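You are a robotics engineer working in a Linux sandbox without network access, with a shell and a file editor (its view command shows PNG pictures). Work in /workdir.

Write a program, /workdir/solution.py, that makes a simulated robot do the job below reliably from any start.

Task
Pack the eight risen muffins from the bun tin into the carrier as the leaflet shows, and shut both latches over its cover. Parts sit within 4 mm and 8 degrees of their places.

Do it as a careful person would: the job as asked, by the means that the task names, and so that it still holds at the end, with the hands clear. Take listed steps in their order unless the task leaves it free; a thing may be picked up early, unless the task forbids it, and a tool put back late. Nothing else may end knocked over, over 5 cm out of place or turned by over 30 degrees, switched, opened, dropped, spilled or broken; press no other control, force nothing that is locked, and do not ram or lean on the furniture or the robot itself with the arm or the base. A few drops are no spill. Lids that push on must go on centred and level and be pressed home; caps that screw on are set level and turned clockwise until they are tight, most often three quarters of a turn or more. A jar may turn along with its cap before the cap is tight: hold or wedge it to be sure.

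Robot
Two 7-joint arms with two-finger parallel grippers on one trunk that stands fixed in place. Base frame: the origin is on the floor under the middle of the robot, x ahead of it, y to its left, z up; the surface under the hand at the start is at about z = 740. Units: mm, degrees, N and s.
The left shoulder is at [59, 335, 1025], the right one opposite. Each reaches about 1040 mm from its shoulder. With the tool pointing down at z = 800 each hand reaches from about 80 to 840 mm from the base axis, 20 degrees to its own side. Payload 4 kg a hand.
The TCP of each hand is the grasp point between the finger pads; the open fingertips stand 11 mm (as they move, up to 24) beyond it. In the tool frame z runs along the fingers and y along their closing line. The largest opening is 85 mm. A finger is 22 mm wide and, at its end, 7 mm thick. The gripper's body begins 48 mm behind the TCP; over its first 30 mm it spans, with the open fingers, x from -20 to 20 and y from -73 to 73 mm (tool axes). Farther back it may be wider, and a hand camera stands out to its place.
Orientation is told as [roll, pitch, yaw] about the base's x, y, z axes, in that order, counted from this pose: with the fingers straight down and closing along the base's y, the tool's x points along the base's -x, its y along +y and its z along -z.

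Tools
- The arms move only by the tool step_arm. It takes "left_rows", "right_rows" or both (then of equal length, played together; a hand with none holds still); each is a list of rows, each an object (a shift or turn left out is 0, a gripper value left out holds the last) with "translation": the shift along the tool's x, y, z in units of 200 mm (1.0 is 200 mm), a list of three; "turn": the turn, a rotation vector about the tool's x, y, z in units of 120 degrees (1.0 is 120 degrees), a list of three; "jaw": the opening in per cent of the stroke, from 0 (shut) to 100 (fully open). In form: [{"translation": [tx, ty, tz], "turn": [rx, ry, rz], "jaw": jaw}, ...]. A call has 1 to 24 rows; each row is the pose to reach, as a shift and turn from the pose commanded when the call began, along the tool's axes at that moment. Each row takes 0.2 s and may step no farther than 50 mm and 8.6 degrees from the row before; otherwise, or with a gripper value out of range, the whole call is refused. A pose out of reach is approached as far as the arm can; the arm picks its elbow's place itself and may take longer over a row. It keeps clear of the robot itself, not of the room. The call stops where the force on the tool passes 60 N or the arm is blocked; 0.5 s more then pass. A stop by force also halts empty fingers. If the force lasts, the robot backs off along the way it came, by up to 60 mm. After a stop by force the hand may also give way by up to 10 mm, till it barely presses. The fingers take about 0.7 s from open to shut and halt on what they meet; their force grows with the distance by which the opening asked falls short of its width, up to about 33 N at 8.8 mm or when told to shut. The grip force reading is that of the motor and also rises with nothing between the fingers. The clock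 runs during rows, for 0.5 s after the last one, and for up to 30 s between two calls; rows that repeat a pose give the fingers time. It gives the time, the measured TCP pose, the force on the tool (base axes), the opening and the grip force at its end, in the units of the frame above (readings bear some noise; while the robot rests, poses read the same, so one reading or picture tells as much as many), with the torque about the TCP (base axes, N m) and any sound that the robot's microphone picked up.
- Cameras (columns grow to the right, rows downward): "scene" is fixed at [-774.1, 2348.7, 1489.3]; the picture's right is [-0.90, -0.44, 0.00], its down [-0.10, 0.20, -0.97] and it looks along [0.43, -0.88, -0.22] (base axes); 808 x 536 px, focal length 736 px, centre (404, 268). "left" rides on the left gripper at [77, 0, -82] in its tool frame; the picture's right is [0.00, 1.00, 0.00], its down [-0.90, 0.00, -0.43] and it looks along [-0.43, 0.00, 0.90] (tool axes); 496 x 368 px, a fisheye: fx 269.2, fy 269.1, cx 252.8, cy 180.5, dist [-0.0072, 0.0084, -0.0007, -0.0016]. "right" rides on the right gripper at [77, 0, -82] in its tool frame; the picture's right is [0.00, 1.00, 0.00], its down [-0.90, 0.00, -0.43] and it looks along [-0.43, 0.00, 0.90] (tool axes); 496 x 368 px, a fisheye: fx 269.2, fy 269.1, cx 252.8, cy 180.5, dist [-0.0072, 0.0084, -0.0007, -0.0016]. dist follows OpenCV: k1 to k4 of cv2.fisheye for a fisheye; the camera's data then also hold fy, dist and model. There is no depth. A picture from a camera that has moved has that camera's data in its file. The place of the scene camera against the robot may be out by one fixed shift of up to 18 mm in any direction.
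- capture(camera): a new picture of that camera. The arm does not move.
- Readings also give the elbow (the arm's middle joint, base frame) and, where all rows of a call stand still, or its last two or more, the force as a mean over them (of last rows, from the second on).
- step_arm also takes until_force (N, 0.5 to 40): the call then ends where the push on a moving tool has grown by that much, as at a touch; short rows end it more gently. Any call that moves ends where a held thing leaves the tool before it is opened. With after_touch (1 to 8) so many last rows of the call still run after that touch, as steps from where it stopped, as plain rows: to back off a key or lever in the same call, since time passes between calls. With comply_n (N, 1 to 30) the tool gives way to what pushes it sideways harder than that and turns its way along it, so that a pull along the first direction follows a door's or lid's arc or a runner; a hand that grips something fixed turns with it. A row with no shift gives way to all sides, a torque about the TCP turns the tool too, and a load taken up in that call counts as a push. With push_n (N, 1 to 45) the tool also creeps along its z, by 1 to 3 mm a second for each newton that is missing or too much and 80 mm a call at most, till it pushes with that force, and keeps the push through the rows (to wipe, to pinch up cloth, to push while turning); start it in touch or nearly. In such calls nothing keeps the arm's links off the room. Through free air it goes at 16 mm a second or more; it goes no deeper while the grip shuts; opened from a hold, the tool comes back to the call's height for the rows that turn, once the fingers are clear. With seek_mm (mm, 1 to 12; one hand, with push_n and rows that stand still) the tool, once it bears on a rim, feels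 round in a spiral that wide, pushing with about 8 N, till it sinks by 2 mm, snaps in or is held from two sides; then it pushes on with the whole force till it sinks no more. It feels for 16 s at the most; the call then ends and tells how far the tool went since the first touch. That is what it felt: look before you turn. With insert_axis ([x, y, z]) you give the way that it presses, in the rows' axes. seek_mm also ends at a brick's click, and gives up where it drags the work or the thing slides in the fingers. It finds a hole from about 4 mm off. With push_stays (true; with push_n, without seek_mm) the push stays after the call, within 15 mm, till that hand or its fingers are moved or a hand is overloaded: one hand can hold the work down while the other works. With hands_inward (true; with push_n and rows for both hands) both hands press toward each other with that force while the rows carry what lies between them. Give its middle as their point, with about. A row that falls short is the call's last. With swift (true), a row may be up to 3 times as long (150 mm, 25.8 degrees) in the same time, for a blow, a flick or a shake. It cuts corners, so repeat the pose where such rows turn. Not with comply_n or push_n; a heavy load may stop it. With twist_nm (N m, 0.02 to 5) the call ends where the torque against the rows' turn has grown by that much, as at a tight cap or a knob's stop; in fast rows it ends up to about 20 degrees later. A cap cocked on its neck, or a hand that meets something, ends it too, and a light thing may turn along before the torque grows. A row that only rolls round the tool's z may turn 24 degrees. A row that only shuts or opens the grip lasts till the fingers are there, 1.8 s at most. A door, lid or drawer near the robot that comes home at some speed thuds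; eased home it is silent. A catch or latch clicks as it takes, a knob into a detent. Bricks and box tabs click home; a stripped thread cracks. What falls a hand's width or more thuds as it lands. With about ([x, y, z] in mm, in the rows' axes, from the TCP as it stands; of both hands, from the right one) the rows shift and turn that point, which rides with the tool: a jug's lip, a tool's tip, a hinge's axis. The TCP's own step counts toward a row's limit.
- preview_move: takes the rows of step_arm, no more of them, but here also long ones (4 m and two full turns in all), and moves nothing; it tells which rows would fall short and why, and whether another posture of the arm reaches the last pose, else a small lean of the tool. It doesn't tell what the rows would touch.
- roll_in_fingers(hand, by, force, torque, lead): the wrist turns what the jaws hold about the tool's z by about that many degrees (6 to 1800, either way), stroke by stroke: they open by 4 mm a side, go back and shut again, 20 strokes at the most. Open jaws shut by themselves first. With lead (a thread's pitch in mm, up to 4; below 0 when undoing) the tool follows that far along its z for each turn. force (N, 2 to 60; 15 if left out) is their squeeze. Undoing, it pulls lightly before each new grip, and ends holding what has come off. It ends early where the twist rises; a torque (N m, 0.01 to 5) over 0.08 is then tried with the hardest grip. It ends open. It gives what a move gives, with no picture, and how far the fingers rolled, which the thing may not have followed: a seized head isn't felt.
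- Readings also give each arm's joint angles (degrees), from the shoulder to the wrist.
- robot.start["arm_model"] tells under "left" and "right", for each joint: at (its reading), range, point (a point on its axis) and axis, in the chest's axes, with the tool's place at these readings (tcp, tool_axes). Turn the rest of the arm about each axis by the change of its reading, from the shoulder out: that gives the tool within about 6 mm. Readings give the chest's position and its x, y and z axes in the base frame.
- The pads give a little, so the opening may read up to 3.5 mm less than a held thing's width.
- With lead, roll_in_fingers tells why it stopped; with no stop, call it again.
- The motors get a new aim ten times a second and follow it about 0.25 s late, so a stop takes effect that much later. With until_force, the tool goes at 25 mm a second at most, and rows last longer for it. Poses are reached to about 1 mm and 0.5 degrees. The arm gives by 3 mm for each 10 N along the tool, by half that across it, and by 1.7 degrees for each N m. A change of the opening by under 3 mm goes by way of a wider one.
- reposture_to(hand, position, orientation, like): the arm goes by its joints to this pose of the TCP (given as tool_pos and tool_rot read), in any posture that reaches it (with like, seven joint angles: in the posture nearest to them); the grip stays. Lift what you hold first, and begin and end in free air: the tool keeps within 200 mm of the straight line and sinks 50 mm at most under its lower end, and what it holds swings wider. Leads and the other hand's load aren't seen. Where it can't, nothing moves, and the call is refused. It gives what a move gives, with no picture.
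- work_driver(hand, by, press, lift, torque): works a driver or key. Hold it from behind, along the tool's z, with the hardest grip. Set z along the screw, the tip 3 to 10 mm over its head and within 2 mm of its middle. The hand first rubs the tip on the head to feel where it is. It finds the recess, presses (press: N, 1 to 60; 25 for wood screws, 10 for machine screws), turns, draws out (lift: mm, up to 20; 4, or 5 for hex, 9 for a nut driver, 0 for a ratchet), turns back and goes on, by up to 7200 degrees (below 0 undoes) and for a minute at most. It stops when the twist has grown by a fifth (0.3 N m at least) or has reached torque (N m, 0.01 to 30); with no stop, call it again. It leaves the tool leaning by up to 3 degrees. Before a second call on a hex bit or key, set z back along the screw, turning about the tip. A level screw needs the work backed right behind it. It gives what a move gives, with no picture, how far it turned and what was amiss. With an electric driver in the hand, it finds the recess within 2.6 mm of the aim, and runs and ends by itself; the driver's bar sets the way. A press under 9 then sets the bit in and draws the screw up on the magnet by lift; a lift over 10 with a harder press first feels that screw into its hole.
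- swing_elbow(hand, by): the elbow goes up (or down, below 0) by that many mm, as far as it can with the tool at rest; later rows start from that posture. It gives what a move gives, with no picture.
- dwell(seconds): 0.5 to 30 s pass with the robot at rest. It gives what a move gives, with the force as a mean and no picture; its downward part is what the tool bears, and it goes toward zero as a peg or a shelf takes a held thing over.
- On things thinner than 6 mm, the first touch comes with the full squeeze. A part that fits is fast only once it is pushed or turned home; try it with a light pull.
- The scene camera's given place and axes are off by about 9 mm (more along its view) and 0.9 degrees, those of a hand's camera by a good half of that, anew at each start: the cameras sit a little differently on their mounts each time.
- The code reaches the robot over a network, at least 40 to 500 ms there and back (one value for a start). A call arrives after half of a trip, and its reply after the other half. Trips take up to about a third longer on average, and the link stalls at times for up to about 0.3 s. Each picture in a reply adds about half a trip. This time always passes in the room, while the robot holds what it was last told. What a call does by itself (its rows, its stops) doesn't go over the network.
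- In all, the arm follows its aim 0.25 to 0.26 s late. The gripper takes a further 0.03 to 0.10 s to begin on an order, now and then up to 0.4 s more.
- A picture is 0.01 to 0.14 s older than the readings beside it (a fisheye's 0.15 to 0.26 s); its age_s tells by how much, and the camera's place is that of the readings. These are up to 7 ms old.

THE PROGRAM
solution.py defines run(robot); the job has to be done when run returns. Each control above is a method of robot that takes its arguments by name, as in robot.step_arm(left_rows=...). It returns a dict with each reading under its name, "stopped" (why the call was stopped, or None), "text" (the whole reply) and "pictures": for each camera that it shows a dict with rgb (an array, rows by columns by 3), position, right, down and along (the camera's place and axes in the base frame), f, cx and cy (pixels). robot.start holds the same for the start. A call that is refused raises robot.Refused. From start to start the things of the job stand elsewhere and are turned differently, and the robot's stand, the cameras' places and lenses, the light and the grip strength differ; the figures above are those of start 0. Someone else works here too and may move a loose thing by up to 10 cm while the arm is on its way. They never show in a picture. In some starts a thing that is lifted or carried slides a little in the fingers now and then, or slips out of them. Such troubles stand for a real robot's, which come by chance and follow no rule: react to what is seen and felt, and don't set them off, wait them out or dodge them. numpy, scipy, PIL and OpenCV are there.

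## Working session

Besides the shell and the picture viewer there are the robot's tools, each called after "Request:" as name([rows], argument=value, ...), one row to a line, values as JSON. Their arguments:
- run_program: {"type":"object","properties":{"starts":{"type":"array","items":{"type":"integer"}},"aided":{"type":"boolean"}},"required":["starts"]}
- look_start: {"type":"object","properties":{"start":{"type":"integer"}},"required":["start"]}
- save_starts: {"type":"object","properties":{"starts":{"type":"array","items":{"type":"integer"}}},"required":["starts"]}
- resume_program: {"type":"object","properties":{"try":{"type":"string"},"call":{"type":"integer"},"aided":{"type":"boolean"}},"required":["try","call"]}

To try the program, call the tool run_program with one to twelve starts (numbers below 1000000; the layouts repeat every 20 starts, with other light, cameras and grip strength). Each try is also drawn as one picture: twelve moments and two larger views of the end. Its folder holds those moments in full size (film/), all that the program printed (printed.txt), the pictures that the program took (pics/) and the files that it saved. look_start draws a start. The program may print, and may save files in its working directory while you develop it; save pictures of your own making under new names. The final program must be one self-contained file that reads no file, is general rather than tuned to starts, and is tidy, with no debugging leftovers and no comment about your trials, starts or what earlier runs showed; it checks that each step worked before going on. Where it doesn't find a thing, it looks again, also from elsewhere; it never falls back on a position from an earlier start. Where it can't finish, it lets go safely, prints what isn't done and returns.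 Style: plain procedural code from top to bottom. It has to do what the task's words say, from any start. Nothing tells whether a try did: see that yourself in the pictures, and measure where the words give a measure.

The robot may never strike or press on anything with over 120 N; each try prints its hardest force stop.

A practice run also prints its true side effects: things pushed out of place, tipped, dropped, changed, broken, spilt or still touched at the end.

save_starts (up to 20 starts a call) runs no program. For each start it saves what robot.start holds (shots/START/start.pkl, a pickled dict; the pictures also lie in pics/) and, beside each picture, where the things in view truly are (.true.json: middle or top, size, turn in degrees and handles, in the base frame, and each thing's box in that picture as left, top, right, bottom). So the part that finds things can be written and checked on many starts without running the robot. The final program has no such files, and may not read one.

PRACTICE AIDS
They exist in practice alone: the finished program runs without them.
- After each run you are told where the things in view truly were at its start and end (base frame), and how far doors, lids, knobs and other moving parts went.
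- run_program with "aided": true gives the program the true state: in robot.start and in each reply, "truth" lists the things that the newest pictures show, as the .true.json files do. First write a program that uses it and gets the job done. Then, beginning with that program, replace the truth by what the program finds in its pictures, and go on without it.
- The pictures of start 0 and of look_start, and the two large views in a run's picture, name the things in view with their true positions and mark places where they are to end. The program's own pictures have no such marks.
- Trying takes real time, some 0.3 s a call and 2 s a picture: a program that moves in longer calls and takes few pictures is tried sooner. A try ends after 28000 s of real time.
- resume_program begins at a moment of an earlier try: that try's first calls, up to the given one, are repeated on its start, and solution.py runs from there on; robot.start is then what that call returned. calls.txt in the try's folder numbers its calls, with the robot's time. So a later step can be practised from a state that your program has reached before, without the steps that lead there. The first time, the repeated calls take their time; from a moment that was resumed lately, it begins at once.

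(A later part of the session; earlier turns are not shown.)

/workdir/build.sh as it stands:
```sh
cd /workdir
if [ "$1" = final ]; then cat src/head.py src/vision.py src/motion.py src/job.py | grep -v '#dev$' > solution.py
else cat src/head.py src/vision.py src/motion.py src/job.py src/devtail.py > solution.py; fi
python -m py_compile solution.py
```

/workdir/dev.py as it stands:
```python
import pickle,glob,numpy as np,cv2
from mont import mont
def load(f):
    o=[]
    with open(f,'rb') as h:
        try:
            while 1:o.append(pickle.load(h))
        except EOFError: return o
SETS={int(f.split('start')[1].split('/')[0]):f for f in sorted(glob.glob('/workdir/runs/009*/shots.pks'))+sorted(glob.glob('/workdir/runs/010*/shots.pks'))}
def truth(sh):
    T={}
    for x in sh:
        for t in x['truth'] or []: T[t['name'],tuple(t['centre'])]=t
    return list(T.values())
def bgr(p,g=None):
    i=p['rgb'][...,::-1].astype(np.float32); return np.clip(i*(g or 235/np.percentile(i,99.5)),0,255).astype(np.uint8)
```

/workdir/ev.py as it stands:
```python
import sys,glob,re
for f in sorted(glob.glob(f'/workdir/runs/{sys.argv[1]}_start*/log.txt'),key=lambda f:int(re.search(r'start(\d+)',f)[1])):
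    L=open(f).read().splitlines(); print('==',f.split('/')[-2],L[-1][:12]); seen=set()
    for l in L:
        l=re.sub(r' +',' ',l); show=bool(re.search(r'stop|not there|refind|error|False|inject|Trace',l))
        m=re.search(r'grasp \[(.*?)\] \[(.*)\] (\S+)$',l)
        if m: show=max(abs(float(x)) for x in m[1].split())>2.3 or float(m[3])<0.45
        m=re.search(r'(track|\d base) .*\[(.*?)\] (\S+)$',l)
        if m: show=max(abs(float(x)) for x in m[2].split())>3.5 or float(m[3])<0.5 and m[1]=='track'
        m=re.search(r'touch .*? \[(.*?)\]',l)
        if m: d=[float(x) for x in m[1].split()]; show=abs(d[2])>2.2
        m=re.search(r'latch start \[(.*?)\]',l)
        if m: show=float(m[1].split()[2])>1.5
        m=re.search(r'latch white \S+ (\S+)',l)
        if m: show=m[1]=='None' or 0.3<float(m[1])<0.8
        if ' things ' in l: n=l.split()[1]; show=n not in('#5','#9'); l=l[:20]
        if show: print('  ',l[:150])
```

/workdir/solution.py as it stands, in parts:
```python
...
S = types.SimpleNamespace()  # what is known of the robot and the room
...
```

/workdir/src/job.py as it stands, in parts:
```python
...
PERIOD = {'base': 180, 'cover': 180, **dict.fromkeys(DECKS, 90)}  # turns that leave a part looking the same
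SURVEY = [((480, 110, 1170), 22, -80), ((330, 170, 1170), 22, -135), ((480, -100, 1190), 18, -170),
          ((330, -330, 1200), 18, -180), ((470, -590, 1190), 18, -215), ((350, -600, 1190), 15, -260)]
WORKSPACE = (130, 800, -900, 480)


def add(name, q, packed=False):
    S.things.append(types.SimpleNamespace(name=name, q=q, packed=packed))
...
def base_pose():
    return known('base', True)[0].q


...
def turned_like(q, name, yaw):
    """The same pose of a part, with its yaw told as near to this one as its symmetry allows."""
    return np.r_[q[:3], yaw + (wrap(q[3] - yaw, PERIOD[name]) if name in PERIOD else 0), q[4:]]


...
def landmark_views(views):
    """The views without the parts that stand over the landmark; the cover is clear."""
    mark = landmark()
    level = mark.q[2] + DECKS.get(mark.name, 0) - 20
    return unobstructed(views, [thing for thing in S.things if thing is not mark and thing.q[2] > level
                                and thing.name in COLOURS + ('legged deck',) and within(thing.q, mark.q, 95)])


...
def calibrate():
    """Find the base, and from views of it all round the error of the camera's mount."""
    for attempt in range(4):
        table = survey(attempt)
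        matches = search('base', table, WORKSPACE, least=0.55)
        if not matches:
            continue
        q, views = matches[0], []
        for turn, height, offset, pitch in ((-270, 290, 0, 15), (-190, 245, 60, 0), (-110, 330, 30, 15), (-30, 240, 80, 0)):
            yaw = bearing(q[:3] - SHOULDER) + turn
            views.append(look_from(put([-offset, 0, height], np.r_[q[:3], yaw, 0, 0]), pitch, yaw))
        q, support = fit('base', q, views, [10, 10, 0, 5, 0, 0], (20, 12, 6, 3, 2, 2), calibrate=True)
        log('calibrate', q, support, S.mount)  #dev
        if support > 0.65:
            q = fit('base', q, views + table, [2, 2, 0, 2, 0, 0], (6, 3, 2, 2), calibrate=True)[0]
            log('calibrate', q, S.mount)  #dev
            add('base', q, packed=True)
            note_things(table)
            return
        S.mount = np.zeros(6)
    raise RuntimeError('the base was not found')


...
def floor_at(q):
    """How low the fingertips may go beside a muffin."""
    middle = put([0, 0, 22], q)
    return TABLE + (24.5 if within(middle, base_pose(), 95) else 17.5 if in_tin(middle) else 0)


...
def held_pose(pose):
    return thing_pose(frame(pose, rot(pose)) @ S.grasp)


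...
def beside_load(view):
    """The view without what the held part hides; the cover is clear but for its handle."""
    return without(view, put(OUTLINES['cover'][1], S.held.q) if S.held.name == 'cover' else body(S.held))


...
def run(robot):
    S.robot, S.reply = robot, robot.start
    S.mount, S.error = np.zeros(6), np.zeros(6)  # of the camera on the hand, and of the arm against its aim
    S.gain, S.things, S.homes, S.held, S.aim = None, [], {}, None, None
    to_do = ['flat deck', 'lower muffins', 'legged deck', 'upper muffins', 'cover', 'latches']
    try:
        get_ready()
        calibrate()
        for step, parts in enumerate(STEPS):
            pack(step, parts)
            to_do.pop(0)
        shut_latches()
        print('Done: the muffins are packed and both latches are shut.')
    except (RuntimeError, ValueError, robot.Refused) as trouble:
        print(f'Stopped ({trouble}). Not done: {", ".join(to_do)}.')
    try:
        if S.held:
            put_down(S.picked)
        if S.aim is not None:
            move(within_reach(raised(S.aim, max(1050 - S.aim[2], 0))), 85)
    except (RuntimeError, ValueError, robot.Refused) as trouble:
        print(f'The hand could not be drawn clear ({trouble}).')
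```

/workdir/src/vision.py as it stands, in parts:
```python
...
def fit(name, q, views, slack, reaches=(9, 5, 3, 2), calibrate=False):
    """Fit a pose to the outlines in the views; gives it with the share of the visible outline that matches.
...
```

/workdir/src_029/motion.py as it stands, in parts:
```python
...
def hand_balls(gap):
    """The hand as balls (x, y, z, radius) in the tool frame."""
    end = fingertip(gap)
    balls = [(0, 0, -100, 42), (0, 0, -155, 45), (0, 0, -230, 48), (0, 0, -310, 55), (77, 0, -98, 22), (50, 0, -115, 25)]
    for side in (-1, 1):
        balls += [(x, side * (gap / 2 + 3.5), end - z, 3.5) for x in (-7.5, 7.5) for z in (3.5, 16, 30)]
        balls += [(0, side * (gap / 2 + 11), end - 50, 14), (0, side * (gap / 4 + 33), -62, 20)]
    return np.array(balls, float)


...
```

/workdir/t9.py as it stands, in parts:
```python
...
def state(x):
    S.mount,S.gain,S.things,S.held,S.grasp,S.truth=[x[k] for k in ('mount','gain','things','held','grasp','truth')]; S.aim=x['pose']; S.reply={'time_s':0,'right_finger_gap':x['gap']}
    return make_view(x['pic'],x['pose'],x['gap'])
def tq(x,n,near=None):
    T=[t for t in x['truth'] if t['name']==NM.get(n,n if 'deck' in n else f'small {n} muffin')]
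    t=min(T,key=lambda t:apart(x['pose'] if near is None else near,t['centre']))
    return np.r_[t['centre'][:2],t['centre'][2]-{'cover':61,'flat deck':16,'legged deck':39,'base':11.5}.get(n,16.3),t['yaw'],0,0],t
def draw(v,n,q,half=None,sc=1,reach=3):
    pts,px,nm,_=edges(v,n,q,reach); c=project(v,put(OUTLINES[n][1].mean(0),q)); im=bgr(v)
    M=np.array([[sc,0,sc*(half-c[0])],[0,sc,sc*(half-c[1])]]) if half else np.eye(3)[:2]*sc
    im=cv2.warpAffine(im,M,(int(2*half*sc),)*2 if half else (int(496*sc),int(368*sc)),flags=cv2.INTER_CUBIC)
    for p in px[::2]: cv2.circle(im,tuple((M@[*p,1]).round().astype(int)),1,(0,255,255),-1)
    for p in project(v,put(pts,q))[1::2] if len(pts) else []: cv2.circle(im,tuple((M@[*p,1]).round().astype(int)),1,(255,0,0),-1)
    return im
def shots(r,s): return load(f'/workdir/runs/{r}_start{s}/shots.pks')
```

```bash
cd /workdir; awk '$1>195 && $1<500' runs/034_start240/log.txt | cut -c1-220; grep -n "held thing" -B6 -A4 runs/034_start240/calls.txt | cut -c1-260 | head -60
```

```text
 197.7 #25 pick red (-10, -165) [ 0.2 -1.3  0.   0.   0.   0. ] 
 207.2 #26 grasp [-0.  -0.3  0. ] [0. 0. 0.] 0.89
 207.2 #26 track base [-0.8 -0.9 -0. ] 0.83
 212.4 #27 grasp [ 0.2 -0.2  0.8] [0. 0. 0.] 0.96
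 212.4 #27 track base [ 0.4 -0.7  0. ] 0.42
 216.0 #27 touch red [ 0.2 -0.2  0.3  0.  -0.1 -0. ] False
 227.2 #29 pick red (0, -135) [-0.3  0.2  0.   0.   0.   0. ] 
 237.9 #30 grasp [-0.  -0.1 -0.6] [0. 0. 0.] 0.72
 237.9 #30 track base [0.1 1.6 0.1] 0.91
 243.4 #31 grasp [ 0.  -0.2  0.2] [0. 0. 0.] 0.84
 243.4 #31 track base [ 0.4  0.1 -0. ] 0.86
 247.2 #31 touch red [ 0.  -0.8  0.2  0.2  0.1  0.1] True
 259.6 #33 track base [-0.3  0.1 -0. ] 0.91
 259.6 #33 inspect yellow [-0.5  0.1 -0.6  0.   0.   0. ] 0.96 True
 259.6 #33 inspect yellow [-0.4 -0.6 -0.8  0.   0.   0. ] 1.00 True
 259.6 #33 inspect red [-1.   0.4  0.9  0.   0.   0. ] 0.91 True
 259.6 #33 inspect red [ 1.  -2.4  0.4  0.   0.   0. ] 0.92 False
 275.9 #36 pick red (0, -60) [ 1.1 -0.1 -0.9  0.  -0.1 -2.7] propped
 284.4 #36 stop stopped in row 3 (right hand): the held thing left the tool; the commanded pose is now the measured one [ 406.2 -108.   814.4    2.5   -1.6  -59.9] [11.1, 36.4, -32.6, 113.2, 34.9, 37.9, 53.7]
 298.4 #38 track base [0.3 0.1 0. ] 0.91
 298.4 #38 inspect yellow [-0.5  0.1 -0.1  0.   0.   0. ] 0.97 True
 298.4 #38 inspect yellow [-0.2 -0.4 -0.3  0.   0.   0. ] 0.99 True
 298.4 #38 inspect red [-1.   0.6  1.5  0.   0.   0. ] 0.92 True
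 298.4 #38 inspect red [ 2.1 -1.9  0.7  0.   0.   0. ] 0.90 False
 308.9 #38 straighten [ 21.  57. -63.  35.  34.  88.  46. 305.] [ 37.  48.   8.  37. -26.  87.  67. 309.]
 340.4 #44 found legged deck [ 479.  -391.7  740.     4.3    0.     0. ] 0.99
 340.4 #44 found cover [ 421.4 -670.6  740.   130.8    0.     0. ] 0.99
 340.4 #44 found red [ 407.8 -108.5  746.9    0.    -2.8   -0.1] 0.91
 340.4 #44 things base(439,-151) flat(438,-152) yell(484,-119) yell(392,-185) red(470,-197) leaf(605,-105) tin(370,115) legg(479,-391) cove(421,-670) sunk(370,115) red(407,-108) pink(455,276) pink(277,-61) gree(604,179) 
 365.2 #47 pick red (5, -75) [ 0.5  0.6  0.7 -0.   1.7 -1.8] propped
 373.8 #47 stop stopped in row 3 (right hand): the held thing left the tool; the commanded pose is now the measured one [ 408.4 -108.2  812.2    2.     3.5  -74.9] [5.8, 37.4, -35.2, 113.4, 31.9, 35.6, 44.3]
 387.1 #49 track base [-0.3 -0.  -0. ] 0.89
 387.1 #49 inspect yellow [-0.2  0.1 -0.8  0.   0.   0. ] 0.99 True
 387.1 #49 inspect yellow [-0.2 -0.3 -1.4  0.   0.   0. ] 0.99 True
 387.1 #49 inspect red [-0.7  0.4  1.1  0.   0.   0. ] 0.92 True
 387.1 #49 inspect red [ 2.3 -2.   0.2  0.   0.   0. ] 0.92 False
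 424.6 #55 found legged deck [ 478.9 -391.9  740.     4.3    0.     0. ] 0.96
 424.6 #55 found cover [ 420.8 -671.   740.   130.6    0.     0. ] 0.98
 424.6 #55 found red [ 407.6 -108.6  747.     0.    -2.     1.7] 0.98
 424.6 #55 things base(438,-151) flat(437,-152) yell(484,-119) yell(392,-185) red(470,-197) leaf(610,-100) tin(370,115) legg(478,-391) cove(420,-670) sunk(370,114) red(407,-108) pink(277,-61) pink(454,275) gree(528,59) g
 445.1 #55 straighten [ -99.  -34. -117.  106.  -33.   63.   55.  439.] [ 21.  25. -28. 107.  15.  54.   3. 445.]
 452.5 #58 pick red (0, -120) [ 0.4  0.5 -0.2  0.7  2.1 -2.3] propped
 463.3 #59 grasp [0.1 0.1 1.4] [0. 0. 0.] 0.71
 463.3 #59 track base [ 0.1 -0.1 -0. ] 0.90
 468.4 #60 grasp [0.1 0.1 1. ] [0. 0. 0.] 0.85
 468.4 #60 track base [ 0.1 -0.2  0.1] 0.88
 471.9 #60 touch red [-0.1 -0.4  0.6  0.1 -0.3  0.1] False
 483.1 #62 track base [-0.1  0.2 -0. ] 0.91
 483.1 #62 inspect yellow [-0.6  0.7 -0.6  0.   0.   0. ] 0.98 True
 483.1 #62 inspect yellow [ 0.1  0.3 -1.6  0.   0.   0. ] 1.00 True
 483.1 #62 inspect red [-0.9  1.   0.9  0.   0.   0. ] 0.97 True
 483.1 #62 inspect red [ 0.1 -0.6 -0.2  0.   0.   0. ] 0.88 True
 491.3 #64 pick legged deck (0, -175) [ 0.1 -0.2  0.   0.   0.   0. ] 
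```

```bash
cd /workdir; sed -i 's/TABLE + (24.5 if within(middle/TABLE + (21.5 if within(middle/' src/job.py; grep -n "21.5 if" src/job.py
cat > src/inject3.py <<'EOF'

_sits = sits
S.forced = 0
def sits(q, part):
    if part[0] in ('yellow', 'red') and S.forced < 4 and _sits(q, part):
        S.forced += 1
        return False
    return _sits(q, part)
_pack = pack
def pack(step, missing):
    if step == 2: raise RuntimeError('test over')
    _pack(step, missing)
EOF
sh build.sh; cat src/inject3.py >> solution.py
```

```text
270:    return TABLE + (21.5 if within(middle, base_pose(), 95) else 17.5 if in_tin(middle) else 0)
```

Request:
run_program(starts=[240,241,245,247], aided=true)

```text
start 240: the program ran to its end; ended at 418 s after 218 calls; force stops 0; side effects: none; picture: runs/035_start240/film.png
truly, at the start (base frame, mm): carrier base middle [439.0, -152.0, 751.0], turned 81.0 degrees; flat deck middle [280.0, -431.0, 756.0], turned -91.0 degrees; legged deck middle [479.0, -392.0, 779.0], turned -86.0 degrees; small red muffin middle [297.0, 115.0, 759.0], turned -35.0 degrees; small yellow muffin middle [247.0, 286.0, 756.0], turned 131.0 degrees; small red muffin middle [271.0, -271.0, 756.0], turned 150.0 degrees; small yellow muffin middle [443.0, 115.0, 759.0], turned 106.0 degrees; small green muffin middle [604.0, 178.0, 756.0], turned -168.0 degrees; small pink muffin middle [277.0, -62.0, 756.0], turned -160.0 degrees; small green muffin middle [527.0, 59.0, 756.0], turned -77.0 degrees; small pink muffin middle [455.0, 277.0, 756.0], turned 122.0 degrees; carrier cover middle [421.0, -671.0, 801.0], turned 131.0 degrees; carrier left latch middle [421.0, -265.0, 755.0], turned to 65.0 degrees (shut 0.0, open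 65.0); carrier leaflet middle [705.0, -110.0, 873.0], turned -95.0 degrees; carrier right latch middle [458.0, -39.0, 755.0], turned to 65.0 degrees (shut 0.0, open 65.0); sunken muffin middle [370.0, 115.0, 755.0], turned 12.0 degrees
truly, at the end (base frame, mm): carrier base middle [439.0, -152.0, 751.0], turned 81.0 degrees; flat deck middle [438.0, -152.0, 760.0], turned -10.0 degrees; legged deck middle [479.0, -392.0, 779.0], turned -86.0 degrees; small red muffin middle [471.0, -198.0, 763.0], turned -38.0 degrees; small yellow muffin middle [484.0, -120.0, 763.0], turned 67.0 degrees; small red muffin middle [406.0, -106.0, 763.0], turned 176.0 degrees; small yellow muffin middle [393.0, -184.0, 763.0], turned 88.0 degrees; small green muffin middle [604.0, 178.0, 756.0], turned -168.0 degrees; small pink muffin middle [277.0, -62.0, 756.0], turned -160.0 degrees; small green muffin middle [527.0, 59.0, 756.0], turned -77.0 degrees; small pink muffin middle [455.0, 277.0, 756.0], turned 122.0 degrees; carrier cover middle [421.0, -671.0, 801.0], turned 131.0 degrees; carrier left latch middle [420.0, -265.0, 755.0], turned to 65.0 degrees (shut 0.0, open 65.0); carrier right latch middle [457.0, -39.0, 755.0], turned to 65.0 degrees (shut 0.0, open 65.0); carrier leaflet middle [705.0, -110.0, 873.0], turned -95.0 degrees; folded blue t-shirt middle [542.0, 521.0, 771.0], turned -89.0 degrees
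truly, parts that move: carrier left latch turns from 0 (shut) to 65 (open) degrees: 65 at the start, 65 to 65 on the way, 65 at the end; carrier right latch turns from 0 (shut) to 65 (open) degrees: 65 at the start, 65 to 65 on the way, 65 at the end
Stopped (test over). Not done: legged deck, upper muffins, cover, latches.

start 241: the program ran to its end; ended at 388 s after 221 calls; force stops 0; side effects: none; picture: runs/035_start241/film.png
truly, at the start (base frame, mm): carrier base middle [496.0, -193.0, 751.0], turned -174.0 degrees; flat deck middle [344.0, -443.0, 756.0], turned -89.0 degrees; legged deck middle [559.0, -439.0, 779.0], turned -84.0 degrees; small red muffin middle [317.0, -235.0, 756.0], turned -114.0 degrees; small yellow muffin middle [420.0, 138.0, 759.0], turned 40.0 degrees; small red muffin middle [493.0, -8.0, 759.0], turned 31.0 degrees; small yellow muffin middle [328.0, 254.0, 756.0], turned 82.0 degrees; small green muffin middle [347.0, 138.0, 759.0], turned -7.0 degrees; small pink muffin middle [444.0, 237.0, 756.0], turned -89.0 degrees; small green muffin middle [420.0, -8.0, 759.0], turned 125.0 degrees; small pink muffin middle [570.0, 131.0, 756.0], turned -109.0 degrees; carrier cover middle [415.0, -723.0, 801.0], turned 15.0 degrees; sunken muffin middle [420.0, 65.0, 755.0], turned 12.0 degrees; bun tin middle [420.0, 65.0, 748.0], turned -90.0 degrees; carrier right latch middle [382.0, -205.0, 755.0], turned to 65.0 degrees (shut 0.0, open 65.0); carrier left latch middle [610.0, -181.0, 755.0], turned to 65.0 degrees (shut 0.0, open 65.0)
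truly, at the end (base frame, mm): carrier base middle [496.0, -193.0, 751.0], turned -174.0 degrees; flat deck middle [496.0, -193.0, 760.0], turned -84.0 degrees; legged deck middle [559.0, -439.0, 779.0], turned -84.0 degrees; small red muffin middle [460.0, -237.0, 763.0], turned -117.0 degrees; small yellow muffin middle [451.0, -159.0, 763.0], turned 8.0 degrees; small red muffin middle [531.0, -149.0, 763.0], turned 43.0 degrees; small yellow muffin middle [540.0, -229.0, 763.0], turned 63.0 degrees; small green muffin middle [347.0, 138.0, 759.0], turned -7.0 degrees; small pink muffin middle [444.0, 237.0, 756.0], turned -89.0 degrees; small green muffin middle [420.0, -8.0, 759.0], turned 125.0 degrees; small pink muffin middle [570.0, 131.0, 756.0], turned -109.0 degrees; carrier cover middle [415.0, -723.0, 801.0], turned 15.0 degrees; carrier right latch middle [382.0, -205.0, 755.0], turned to 65.0 degrees (shut 0.0, open 65.0); carrier left latch middle [610.0, -181.0, 755.0], turned to 65.0 degrees (shut 0.0, open 65.0); carrier leaflet middle [741.0, -99.0, 873.0], turned -89.0 degrees; sunken muffin middle [420.0, 65.0, 755.0], turned 12.0 degrees
truly, parts that move: carrier right latch turns from 0 (shut) to 65 (open) degrees: 65 at the start, 65 to 65 on the way, 65 at the end; carrier left latch turns from 0 (shut) to 65 (open) degrees: 65 at the start, 65 to 65 on the way, 65 at the end
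Stopped (test over). Not done: legged deck, upper muffins, cover, latches.

start 245: the program ran to its end; ended at 364 s after 219 calls; force stops 0; side effects: none; picture: runs/035_start245/film.png
truly, at the start (base frame, mm): carrier base middle [507.0, -204.0, 751.0], turned -59.0 degrees; flat deck middle [389.0, -518.0, 756.0], turned -102.0 degrees; legged deck middle [600.0, -526.0, 779.0], turned -99.0 degrees; small red muffin middle [443.0, 233.0, 756.0], turned -156.0 degrees; small yellow muffin middle [332.0, 251.0, 756.0], turned -123.0 degrees; small red muffin middle [493.0, -8.0, 759.0], turned 31.0 degrees; small yellow muffin middle [493.0, 65.0, 759.0], turned 106.0 degrees; small green muffin middle [347.0, 138.0, 759.0], turned -7.0 degrees; small pink muffin middle [347.0, -8.0, 759.0], turned 78.0 degrees; small green muffin middle [581.0, 74.0, 756.0], turned 49.0 degrees; small pink muffin middle [671.0, 201.0, 756.0], turned -77.0 degrees; carrier cover middle [383.0, -743.0, 801.0], turned 88.0 degrees; carrier left latch middle [448.0, -105.0, 755.0], turned to 65.0 degrees (shut 0.0, open 65.0); carrier right latch middle [566.0, -303.0, 755.0], turned to 65.0 degrees (shut 0.0, open 65.0); carrier leaflet middle [769.0, -172.0, 873.0], turned -89.0 degrees; sunken muffin middle [420.0, 65.0, 755.0], turned 12.0 degrees
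truly, at the end (base frame, mm): carrier base middle [507.0, -204.0, 751.0], turned -59.0 degrees; flat deck middle [508.0, -205.0, 760.0], turned -59.0 degrees; legged deck middle [600.0, -526.0, 779.0], turned -99.0 degrees; small red muffin middle [563.0, -218.0, 763.0], turned -170.0 degrees; small yellow muffin middle [521.0, -150.0, 763.0], turned -166.0 degrees; small red muffin middle [453.0, -191.0, 763.0], turned 19.0 degrees; small yellow muffin middle [493.0, -258.0, 763.0], turned 46.0 degrees; small green muffin middle [347.0, 138.0, 759.0], turned -7.0 degrees; small pink muffin middle [347.0, -8.0, 759.0], turned 78.0 degrees; small green muffin middle [581.0, 74.0, 756.0], turned 49.0 degrees; small pink muffin middle [671.0, 201.0, 756.0], turned -77.0 degrees; carrier cover middle [383.0, -743.0, 801.0], turned 88.0 degrees; carrier right latch middle [566.0, -303.0, 755.0], turned to 65.0 degrees (shut 0.0, open 65.0); carrier left latch middle [449.0, -105.0, 755.0], turned to 65.0 degrees (shut 0.0, open 65.0); carrier leaflet middle [769.0, -172.0, 873.0], turned -89.0 degrees
truly, parts that move: carrier left latch turns from 0 (shut) to 65 (open) degrees: 65 at the start, 65 to 65 on the way, 65 at the end; carrier right latch turns from 0 (shut) to 65 (open) degrees: 65 at the start, 65 to 65 on the way, 65 at the end
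Stopped (test over). Not done: legged deck, upper muffins, cover, latches.

start 247: the program ran to its end; ended at 386 s after 217 calls; force stops 0; side effects: none; picture: runs/035_start247/film.png
truly, at the start (base frame, mm): carrier base middle [349.0, -271.0, 751.0], turned 18.0 degrees; flat deck middle [311.0, -511.0, 756.0], turned -92.0 degrees; legged deck middle [488.0, -504.0, 779.0], turned -93.0 degrees; small red muffin middle [483.0, 184.0, 756.0], turned -83.0 degrees; small yellow muffin middle [535.0, -46.0, 756.0], turned 79.0 degrees; small red muffin middle [443.0, -58.0, 759.0], turned 31.0 degrees; small yellow muffin middle [403.0, 208.0, 756.0], turned -176.0 degrees; small green muffin middle [311.0, 167.0, 756.0], turned 60.0 degrees; small pink muffin middle [297.0, -58.0, 759.0], turned 78.0 degrees; small green muffin middle [370.0, -58.0, 759.0], turned 125.0 degrees; small pink muffin middle [638.0, 17.0, 756.0], turned 7.0 degrees; carrier cover middle [417.0, -746.0, 801.0], turned 114.0 degrees; carrier right latch middle [458.0, -236.0, 755.0], turned to 65.0 degrees (shut 0.0, open 65.0); carrier leaflet middle [712.0, -377.0, 873.0], turned -89.0 degrees; sunken muffin middle [370.0, 15.0, 755.0], turned 12.0 degrees; bun tin middle [370.0, 15.0, 748.0], turned -90.0 degrees
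truly, at the end (base frame, mm): carrier base middle [349.0, -272.0, 751.0], turned 18.0 degrees; flat deck middle [350.0, -272.0, 760.0], turned -72.0 degrees; legged deck middle [488.0, -504.0, 779.0], turned -93.0 degrees; small red muffin middle [325.0, -323.0, 763.0], turned -122.0 degrees; small yellow muffin middle [300.0, -247.0, 763.0], turned 71.0 degrees; small red muffin middle [375.0, -222.0, 763.0], turned 53.0 degrees; small yellow muffin middle [400.0, -297.0, 763.0], turned 130.0 degrees; small green muffin middle [311.0, 167.0, 756.0], turned 60.0 degrees; small pink muffin middle [297.0, -58.0, 759.0], turned 78.0 degrees; small green muffin middle [370.0, -58.0, 759.0], turned 125.0 degrees; small pink muffin middle [638.0, 17.0, 756.0], turned 7.0 degrees; carrier cover middle [417.0, -746.0, 801.0], turned 114.0 degrees; carrier left latch middle [240.0, -307.0, 755.0], turned to 65.0 degrees (shut 0.0, open 65.0); carrier right latch middle [458.0, -236.0, 755.0], turned to 65.0 degrees (shut 0.0, open 65.0); carrier leaflet middle [712.0, -377.0, 873.0], turned -89.0 degrees; folded blue t-shirt middle [542.0, 421.0, 771.0], turned -89.0 degrees
truly, parts that move: carrier right latch turns from 0 (shut) to 65 (open) degrees: 65 at the start, 65 to 65 on the way, 65 at the end; carrier left latch turns from 0 (shut) to 65 (open) degrees: 65 at the start, 65 to 65 on the way, 65 at the end
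Stopped (test over). Not done: legged deck, upper muffins, cover, latches.
```

```bash
cd /workdir; python ev.py 035 | cut -c1-140; grep -h "propped" -A3 runs/035_start24[05]/log.txt | grep -E "pick|grasp" | cut -c1-120
```

```text
== 035_start240  415.0 #55 i
    208.9 #26 track base [-0.5 -1. -0.1] 0.48
    214.3 #27 track base [-0. -1. 0.1] 0.43
    260.1 #33 inspect yellow [-1. 0.2 -0.5 0. 0. 0. ] 0.98 False
    260.1 #33 inspect yellow [-1. 0. -1. 0. 0. 0.] 1.00 False
    260.1 #33 inspect red [-1.6 0.1 0.7 0. 0. 0. ] 0.91 False
    260.1 #33 inspect red [-0.2 -2.2 0.1 0. 0. 0. ] 0.94 False
== 035_start241  385.1 #55 i
    9.2 #-1 stop out of reach [ 483.6 49.2 1065.8 0.2 21.3 -78.6] [175.1, -51.1, 94.1, 68.9, 39.9, 82.4, 35.0]
    10.4 #-1 stop out of reach [ 485.3 47.9 1076.7 0.7 21.6 -78.9] [175.1, -54.2, 86.7, 67.8, 46.2, 86.5, 31.2]
    246.9 #33 inspect yellow [-0.1 -0.3 -1.4 0. 0. 0. ] 1.00 False
    246.9 #33 inspect yellow [ 0. -1. -0.9 0. 0. 0. ] 0.98 False
    246.9 #33 inspect red [-0.6 -1.1 0.1 0. 0. 0. ] 0.98 False
    246.9 #33 inspect red [0.7 0.8 1.2 0. 0. 0. ] 0.96 False
    372.9 #53 touch red [ 0.1 0.4 2.6 0. -0. 0.2] True
== 035_start245  361.1 #55 i
    231.3 #33 inspect yellow [ 1.8 -0.5 -1.3 0. 0. 0. ] 0.99 False
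    231.3 #33 inspect yellow [ 1.3 -0.1 -0.6 0. 0. 0. ] 0.99 False
    231.3 #33 inspect red [ 1. -0.4 0.1 0. 0. 0. ] 0.89 False
    231.3 #33 inspect red [ 1.4 -1.2 -0.1 0. 0. 0. ] 0.94 False
== 035_start247  383.1 #55 i
    246.7 #33 inspect yellow [-0.5 -1.5 -0.7 0. 0. 0. ] 1.00 False
    246.7 #33 inspect yellow [ 0.6 -1.3 -1. 0. 0. 0. ] 1.00 False
    246.7 #33 inspect red [ 0.2 -1.4 0.1 0. 0. 0. ] 0.95 False
    246.7 #33 inspect red [ 1. 0.7 -0.3 0. 0. 0. ] 0.97 False
 273.5 #36 pick yellow (0, -135) [-0.1 -1.1  0.7  0.  -2.5  0.8] propped
 283.4 #37 grasp [-0.  -0.3 -0.2] [0. 0. 0.] 0.76
 307.7 #41 pick yellow (0, -135) [-0.7 -0.9  0.3 -0.  -2.   1.7] propped
 318.4 #42 grasp [ 0.  -0.1  0.4] [0. 0. 0.] 0.76
 345.6 #46 pick red (0, -60) [ 1.3 -0.3 -0.3 -0.  -1.2 -3.2] propped
 356.4 #47 grasp [0.1 0.1 0.5] [0. 0. 0.] 0.72
 381.6 #51 pick red (0, -60) [ 0.3 -0.5 -0.   0.  -0.1 -0.4] propped
 392.1 #52 grasp [-0.  -0.2 -0.1] [0. 0. 0.] 0.81
 244.3 #36 pick yellow (0, -105) [-0.8 -0.2 -0.1  0.  -0.9  2.2] propped
 252.7 #37 grasp [ 0.1  0.4 -0. ] [0. 0. 0.] 0.79
 271.9 #41 pick yellow (0, -105) [ 0.2  0.4  0.8 -0.   0.9 -0.1] propped
 280.3 #42 grasp [ 0.1 -0.   0.2] [0. 0. 0.] 0.78
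 303.2 #46 pick red (0, -195) [-0.3  0.3  0.8  0.   0.9  1.4] propped
 312.2 #47 grasp [0. 0. 1.] [0. 0. 0.] 0.72
 334.1 #51 pick red (0, -135) [-0.1 -1.3 -0.7  0.  -2.8 -0.5] propped
 343.2 #52 grasp [0.1 0.2 0.2] [0. 0. 0.] 0.69
```

```bash
cd /workdir; sh build.sh; cat t21.py; cat t9.py | head -60
```

```text
exec(open('t9.py').read())
np.set_printoptions(precision=1,suppress=True)
ims=[]
for a in sys.argv[2:]:
    s,i=a.split(':'); x=shots(sys.argv[1],s)[int(i)]; v=state(x); ims.append(bgr(v)); cv2.putText(ims[-1],a,(20,30),0,0.8,(0,0,255),2)
while len(ims)%3: ims.append(ims[0]*0)
cv2.imwrite('v/a.png',np.vstack([np.hstack(ims[i:i+3]) for i in range(0,len(ims),3)]))
from dev import *
import sys
exec(open('solution.py').read()); log=lambda *a:None
def state(x):
    S.mount,S.gain,S.things,S.held,S.grasp,S.truth=[x[k] for k in ('mount','gain','things','held','grasp','truth')]; S.aim=x['pose']; S.reply={'time_s':0,'right_finger_gap':x['gap']}
    return make_view(x['pic'],x['pose'],x['gap'])
def tq(x,n,near=None):
    T=[t for t in x['truth'] if t['name']==NM.get(n,n if 'deck' in n else f'small {n} muffin')]
    t=min(T,key=lambda t:apart(x['pose'] if near is None else near,t['centre']))
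    return np.r_[t['centre'][:2],t['centre'][2]-{'cover':61,'flat deck':16,'legged deck':39,'base':11.5}.get(n,16.3),t['yaw'],0,0],t
def draw(v,n,q,half=None,sc=1,reach=3):
    pts,px,nm,_=edges(v,n,q,reach); c=project(v,put(OUTLINES[n][1].mean(0),q)); im=bgr(v)
    M=np.array([[sc,0,sc*(half-c[0])],[0,sc,sc*(half-c[1])]]) if half else np.eye(3)[:2]*sc
    im=cv2.warpAffine(im,M,(int(2*half*sc),)*2 if half else (int(496*sc),int(368*sc)),flags=cv2.INTER_CUBIC)
    for p in px[::2]: cv2.circle(im,tuple((M@[*p,1]).round().astype(int)),1,(0,255,255),-1)
    for p in project(v,put(pts,q))[1::2] if len(pts) else []: cv2.circle(im,tuple((M@[*p,1]).round().astype(int)),1,(255,0,0),-1)
    return im
def shots(r,s): return load(f'/workdir/runs/{r}_start{s}/shots.pks')
```

```bash
cd /workdir; cat > t37.py <<'EOF'
exec(open('t9.py').read())
np.set_printoptions(precision=2,suppress=True)
X=shots('035',240); ims=[]
for i in (26,27):
    x=X[i]; v=state(x); S.held.q=held_pose(v['pose'])
    vv=landmark_views([beside_load(v)])[0]
    t,_=tq(x,'base'); t=turned_like(t,'base',base_pose()[3])
    q,s=fit('base',base_pose(),[vv],[4,4,0,2,0,0],(6,4,2))
    print(base_pose(),q,t,s,x['pose'])
    ims.append(draw(vv,'base',q,None,2))
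cv2.imwrite('v/a.png',np.hstack(ims))
EOF
python t37.py
```

```text
[ 438.53 -151.93  740.     80.69    0.      0.  ] [ 438.02 -152.92  740.     80.61    0.      0.  ] [ 439.  -152.   739.5   81.     0.     0. ] 0.4791666666666667 [ 407.5 -104.5  829.5    0.4   -9.9 -144.5]
[ 438.02 -152.92  740.     80.61    0.      0.  ] [ 438.01 -153.91  740.     80.69    0.      0.  ] [ 439.  -152.   739.5   81.     0.     0. ] 0.43478260869565216 [ 408.2 -104.6  797.1    0.4   -9.9 -144.5]
```

View /workdir/v/a.png

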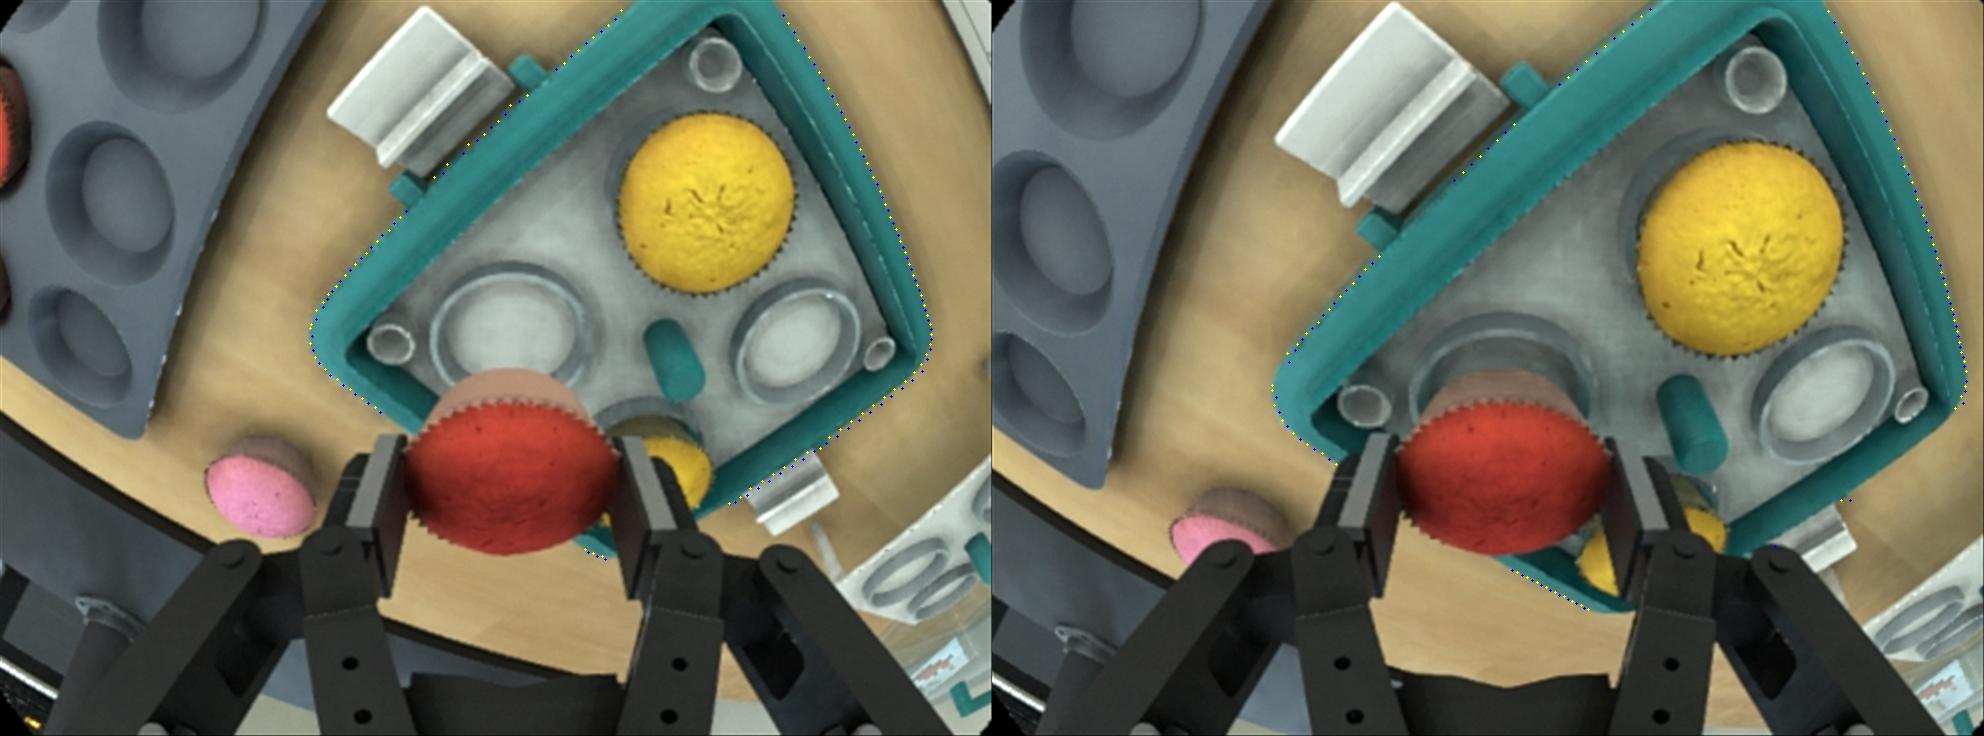

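```bash
cd /workdir; sh build.sh final; wc -l solution.py; awk 'length>120{print FILENAME": "FNR": "length}' solution.py; grep -nE "log\(|check\(|S\.cost|S\.scores|S\.ratio|truth|open\(|pickle|#dev|print\(" solution.py; cat > lint.py <<'EOF'
import ast,sys
src=open('solution.py').read(); t=ast.parse(src)
names=[n.id for n in ast.walk(t) if isinstance(n,ast.Name) and isinstance(n.ctx,ast.Load)]
for n in t.body:
    if isinstance(n,ast.FunctionDef):
        if n.name not in names: print('unused function',n.name)
        loads={x.id for x in ast.walk(n) if isinstance(x,ast.Name) and isinstance(x.ctx,ast.Load)}
        st={x.id for x in ast.walk(n) if isinstance(x,ast.Name) and isinstance(x.ctx,ast.Store)}|{a.arg for a in ast.walk(n) if isinstance(a,ast.arg)}
        if st-loads-{'_'}: print(n.name,'unused',st-loads-{'_'})
    if isinstance(n,ast.Assign):
        for x in ast.walk(n.targets[0]):
            if isinstance(x,ast.Name) and x.id not in names: print('unused const',x.id)
import builtins
defined={n.name for n in ast.walk(t) if isinstance(n,ast.FunctionDef)}|{x.id for x in ast.walk(t) if isinstance(x,ast.Name) and isinstance(x.ctx,ast.Store)}|{a.arg for a in ast.walk(t) if isinstance(a,ast.arg)}|set(dir(builtins))|{a.asname or a.name for a in ast.walk(t) if isinstance(a,ast.alias)}|{h.name for h in ast.walk(t) if isinstance(h,ast.ExceptHandler)}
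print('undefined',set(names)-defined)
at=lambda c:{x.attr for x in ast.walk(t) if isinstance(x,ast.Attribute) and isinstance(x.value,ast.Name) and x.value.id=='S' and isinstance(x.ctx,c)}
print(at(ast.Store)^at(ast.Load))
EOF
python lint.py; grep -nE "#" solution.py | grep -v -- "-----" | cut -c1-170
```

```text
1148 solution.py
solution.py: 410: 121
solution.py: 752: 124
146:    warm, cold = np.log(r / g), np.log(b / g)
1076:def seen_open(view, side):
1091:    if attempt == 0 and not seen_open(look(), side):  # the carrier has been moved
1119:        sides |= {side for side in {1, -1} - sides if seen_open(look_at_latch(side), side)}
1139:        print('Done: the muffins are packed and both latches are shut.')
1141:        print(f'Stopped ({trouble}). Not done: {", ".join(to_do)}.')
1148:        print(f'The hand could not be drawn clear ({trouble}).')
unused function run
undefined set()
set()
20:DECKS = {'flat deck': 3.5, 'legged deck': 50.0}  # height of the plate
22:S = types.SimpleNamespace()  # what is known of the robot and the room
200:TEMPLATES = {  # half the width, the size of a cell, the yaws to try
253:OUTLINES = {  # colour, and the points whose hull is seen in that colour
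282:    if name == 'cover':  # the handle is an arch
290:    hazy = 0.3 if colour == 'white' else 0.0  # through the cover, what lies beyond a deck looks white too
317:        if name in COLOURS:  # the fringe of the paper case makes a muffin's size uncertain
329:    if name in DECKS or name == 'base':  # a square shifted along two of its sides still matches on those
346:    if name in COLOURS:  # a muffin's tilt shows only in several views
374:SOLIDS = {  # upright blocks: half length, half width, the radius that rounds them out, height
379:NEAR, FAR = 272.0, 702.0  # how far the wrist can be from the shoulder
427:        if thing.name == 'leaflet':  # it leans back from its front edge
581:STEPS = [  # the leaflet's steps: part, and its place in the base (u along the latches, v across, height)
587:TOPS = ('legged deck', 'cover')  # the parts that go over muffins
588:PERIOD = {'base': 180, 'cover': 180, **dict.fromkeys(DECKS, 90)}  # turns that leave a part looking the same
738:        if len(found) < 2:  # one may have fallen into the carrier or onto its side
774:            if known('legged deck', True):  # the decks have some play in the base
794:            if name in COLOURS:  # it may stand askew on its ring
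812:GRIPS = {  # height of the spot that is gripped, opening to approach, opening to hold, opening to let go
815:HOVERS = {  # heights over its seat: for the first look, for the last look, of the rim it has to pass, and the lowest
817:    **dict.fromkeys(COLOURS, (48, 17, 8, 1))}  # a muffin is not pressed down, for that would drag the deck along
879:    unsure = name == 'cover' or q[2] != ground(name, q)  # height and tilt show best from two sides
890:    if fit(name, q, views[-1:], [1, 1, 0, 0, 0, 0], (3, 2))[1] < 0.4:  # moved since the first look
900:    S.grasp[1, 3] -= (S.grasp @ [0, 0, GRIPS[name][0], 1])[1]  # the fingers have centred it
975:        short = 2.8 + 0.8 * attempt if part[0] in COLOURS else 4  # a muffin held askew touches down early
1036:                pack(step - 1, [])  # a fall may have shifted the muffins
1091:    if attempt == 0 and not seen_open(look(), side):  # the carrier has been moved
1129:    S.mount, S.error = np.zeros(6), np.zeros(6)  # of the camera on the hand, and of the arm against its aim
```

```bash
cd /workdir; python - <<'EOF'
import re
p='src/motion.py'; s=open(p).read()
a="    balls = [(0, 0, -100, 42), (0, 0, -155, 45), (0, 0, -230, 48), (0, 0, -310, 55), (77, 0, -98, 22), (50, 0, -115, 25)]\n"
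b="    balls = [(0, 0, -100, 42), (0, 0, -155, 45), (0, 0, -230, 48), (0, 0, -310, 55)]\n    balls += [(77, 0, -98, 22), (50, 0, -115, 25)]  # the camera\n"
assert a in s; open(p,'w').write(s.replace(a,b))
p='src/job.py'; s=open(p).read()
a="        for turn, height, offset, pitch in ((-270, 290, 0, 15), (-190, 245, 60, 0), (-110, 330, 30, 15), (-30, 240, 80, 0)):\n"
b="        for turn, height, offset, pitch in ALL_ROUND:\n"
assert a in s; s=s.replace(a,b)
a="SURVEY = [((480"
b="SURVEY = [  # views of the table: the camera's place, and the tool's pitch and yaw\n    ((480"
assert a in s; s=s.replace(a,b)
a="\n          ((330, -330, 1200), 18, -180), ((470, -590, 1190), 18, -215), ((350, -600, 1190), 15, -260)]\n"
b="\n    ((330, -330, 1200), 18, -180), ((470, -590, 1190), 18, -215), ((350, -600, 1190), 15, -260)]\nALL_ROUND = [  # views of the base: the tool's turn, the camera's height and offset, and the tool's pitch\n    (-270, 290, 0, 15), (-190, 245, 60, 0), (-110, 330, 30, 15), (-30, 240, 80, 0)]\n"
assert a in s; s=s.replace(a,b)
assert s.count("except (RuntimeError, ValueError, robot.Refused)")==2
s=s.replace("except (RuntimeError, ValueError, robot.Refused)","except (RuntimeError, ValueError, cv2.error, robot.Refused)")
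open(p,'w').write(s)
EOF
sh build.sh final; awk 'length>120{print FILENAME": "FNR": "length}' solution.py; python lint.py; sed -n 578,598p solution.py; cp solution.py final_036.py; md5sum solution.py
```

```text
unused function run
undefined set()
set()


# ---------------------------------------------------------------- keeping track of things

STEPS = [  # the leaflet's steps: part, and its place in the base (u along the latches, v across, height)
    [('flat deck', 0, 0, 3.5)],
    [('yellow', -40, 40, 6.7), ('yellow', 40, -40, 6.7), ('red', 40, 40, 6.7), ('red', -40, -40, 6.7)],
    [('legged deck', 0, 0, 6.7)],
    [('pink', -40, 40, 56.5), ('pink', 40, -40, 56.5), ('green', 40, 40, 56.5), ('green', -40, -40, 56.5)],
    [('cover', 0, 0, 16.0)]]
TOPS = ('legged deck', 'cover')  # the parts that go over muffins
PERIOD = {'base': 180, 'cover': 180, **dict.fromkeys(DECKS, 90)}  # turns that leave a part looking the same
SURVEY = [  # views of the table: the camera's place, and the tool's pitch and yaw
    ((480, 110, 1170), 22, -80), ((330, 170, 1170), 22, -135), ((480, -100, 1190), 18, -170),
    ((330, -330, 1200), 18, -180), ((470, -590, 1190), 18, -215), ((350, -600, 1190), 15, -260)]
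ALL_ROUND = [  # views of the base: the tool's turn, the camera's height and offset, and the tool's pitch
    (-270, 290, 0, 15), (-190, 245, 60, 0), (-110, 330, 30, 15), (-30, 240, 80, 0)]
WORKSPACE = (130, 800, -900, 480)


def add(name, q, packed=False):
0c8e1075dcc27ed756d93fb2909f8bee  solution.py
```

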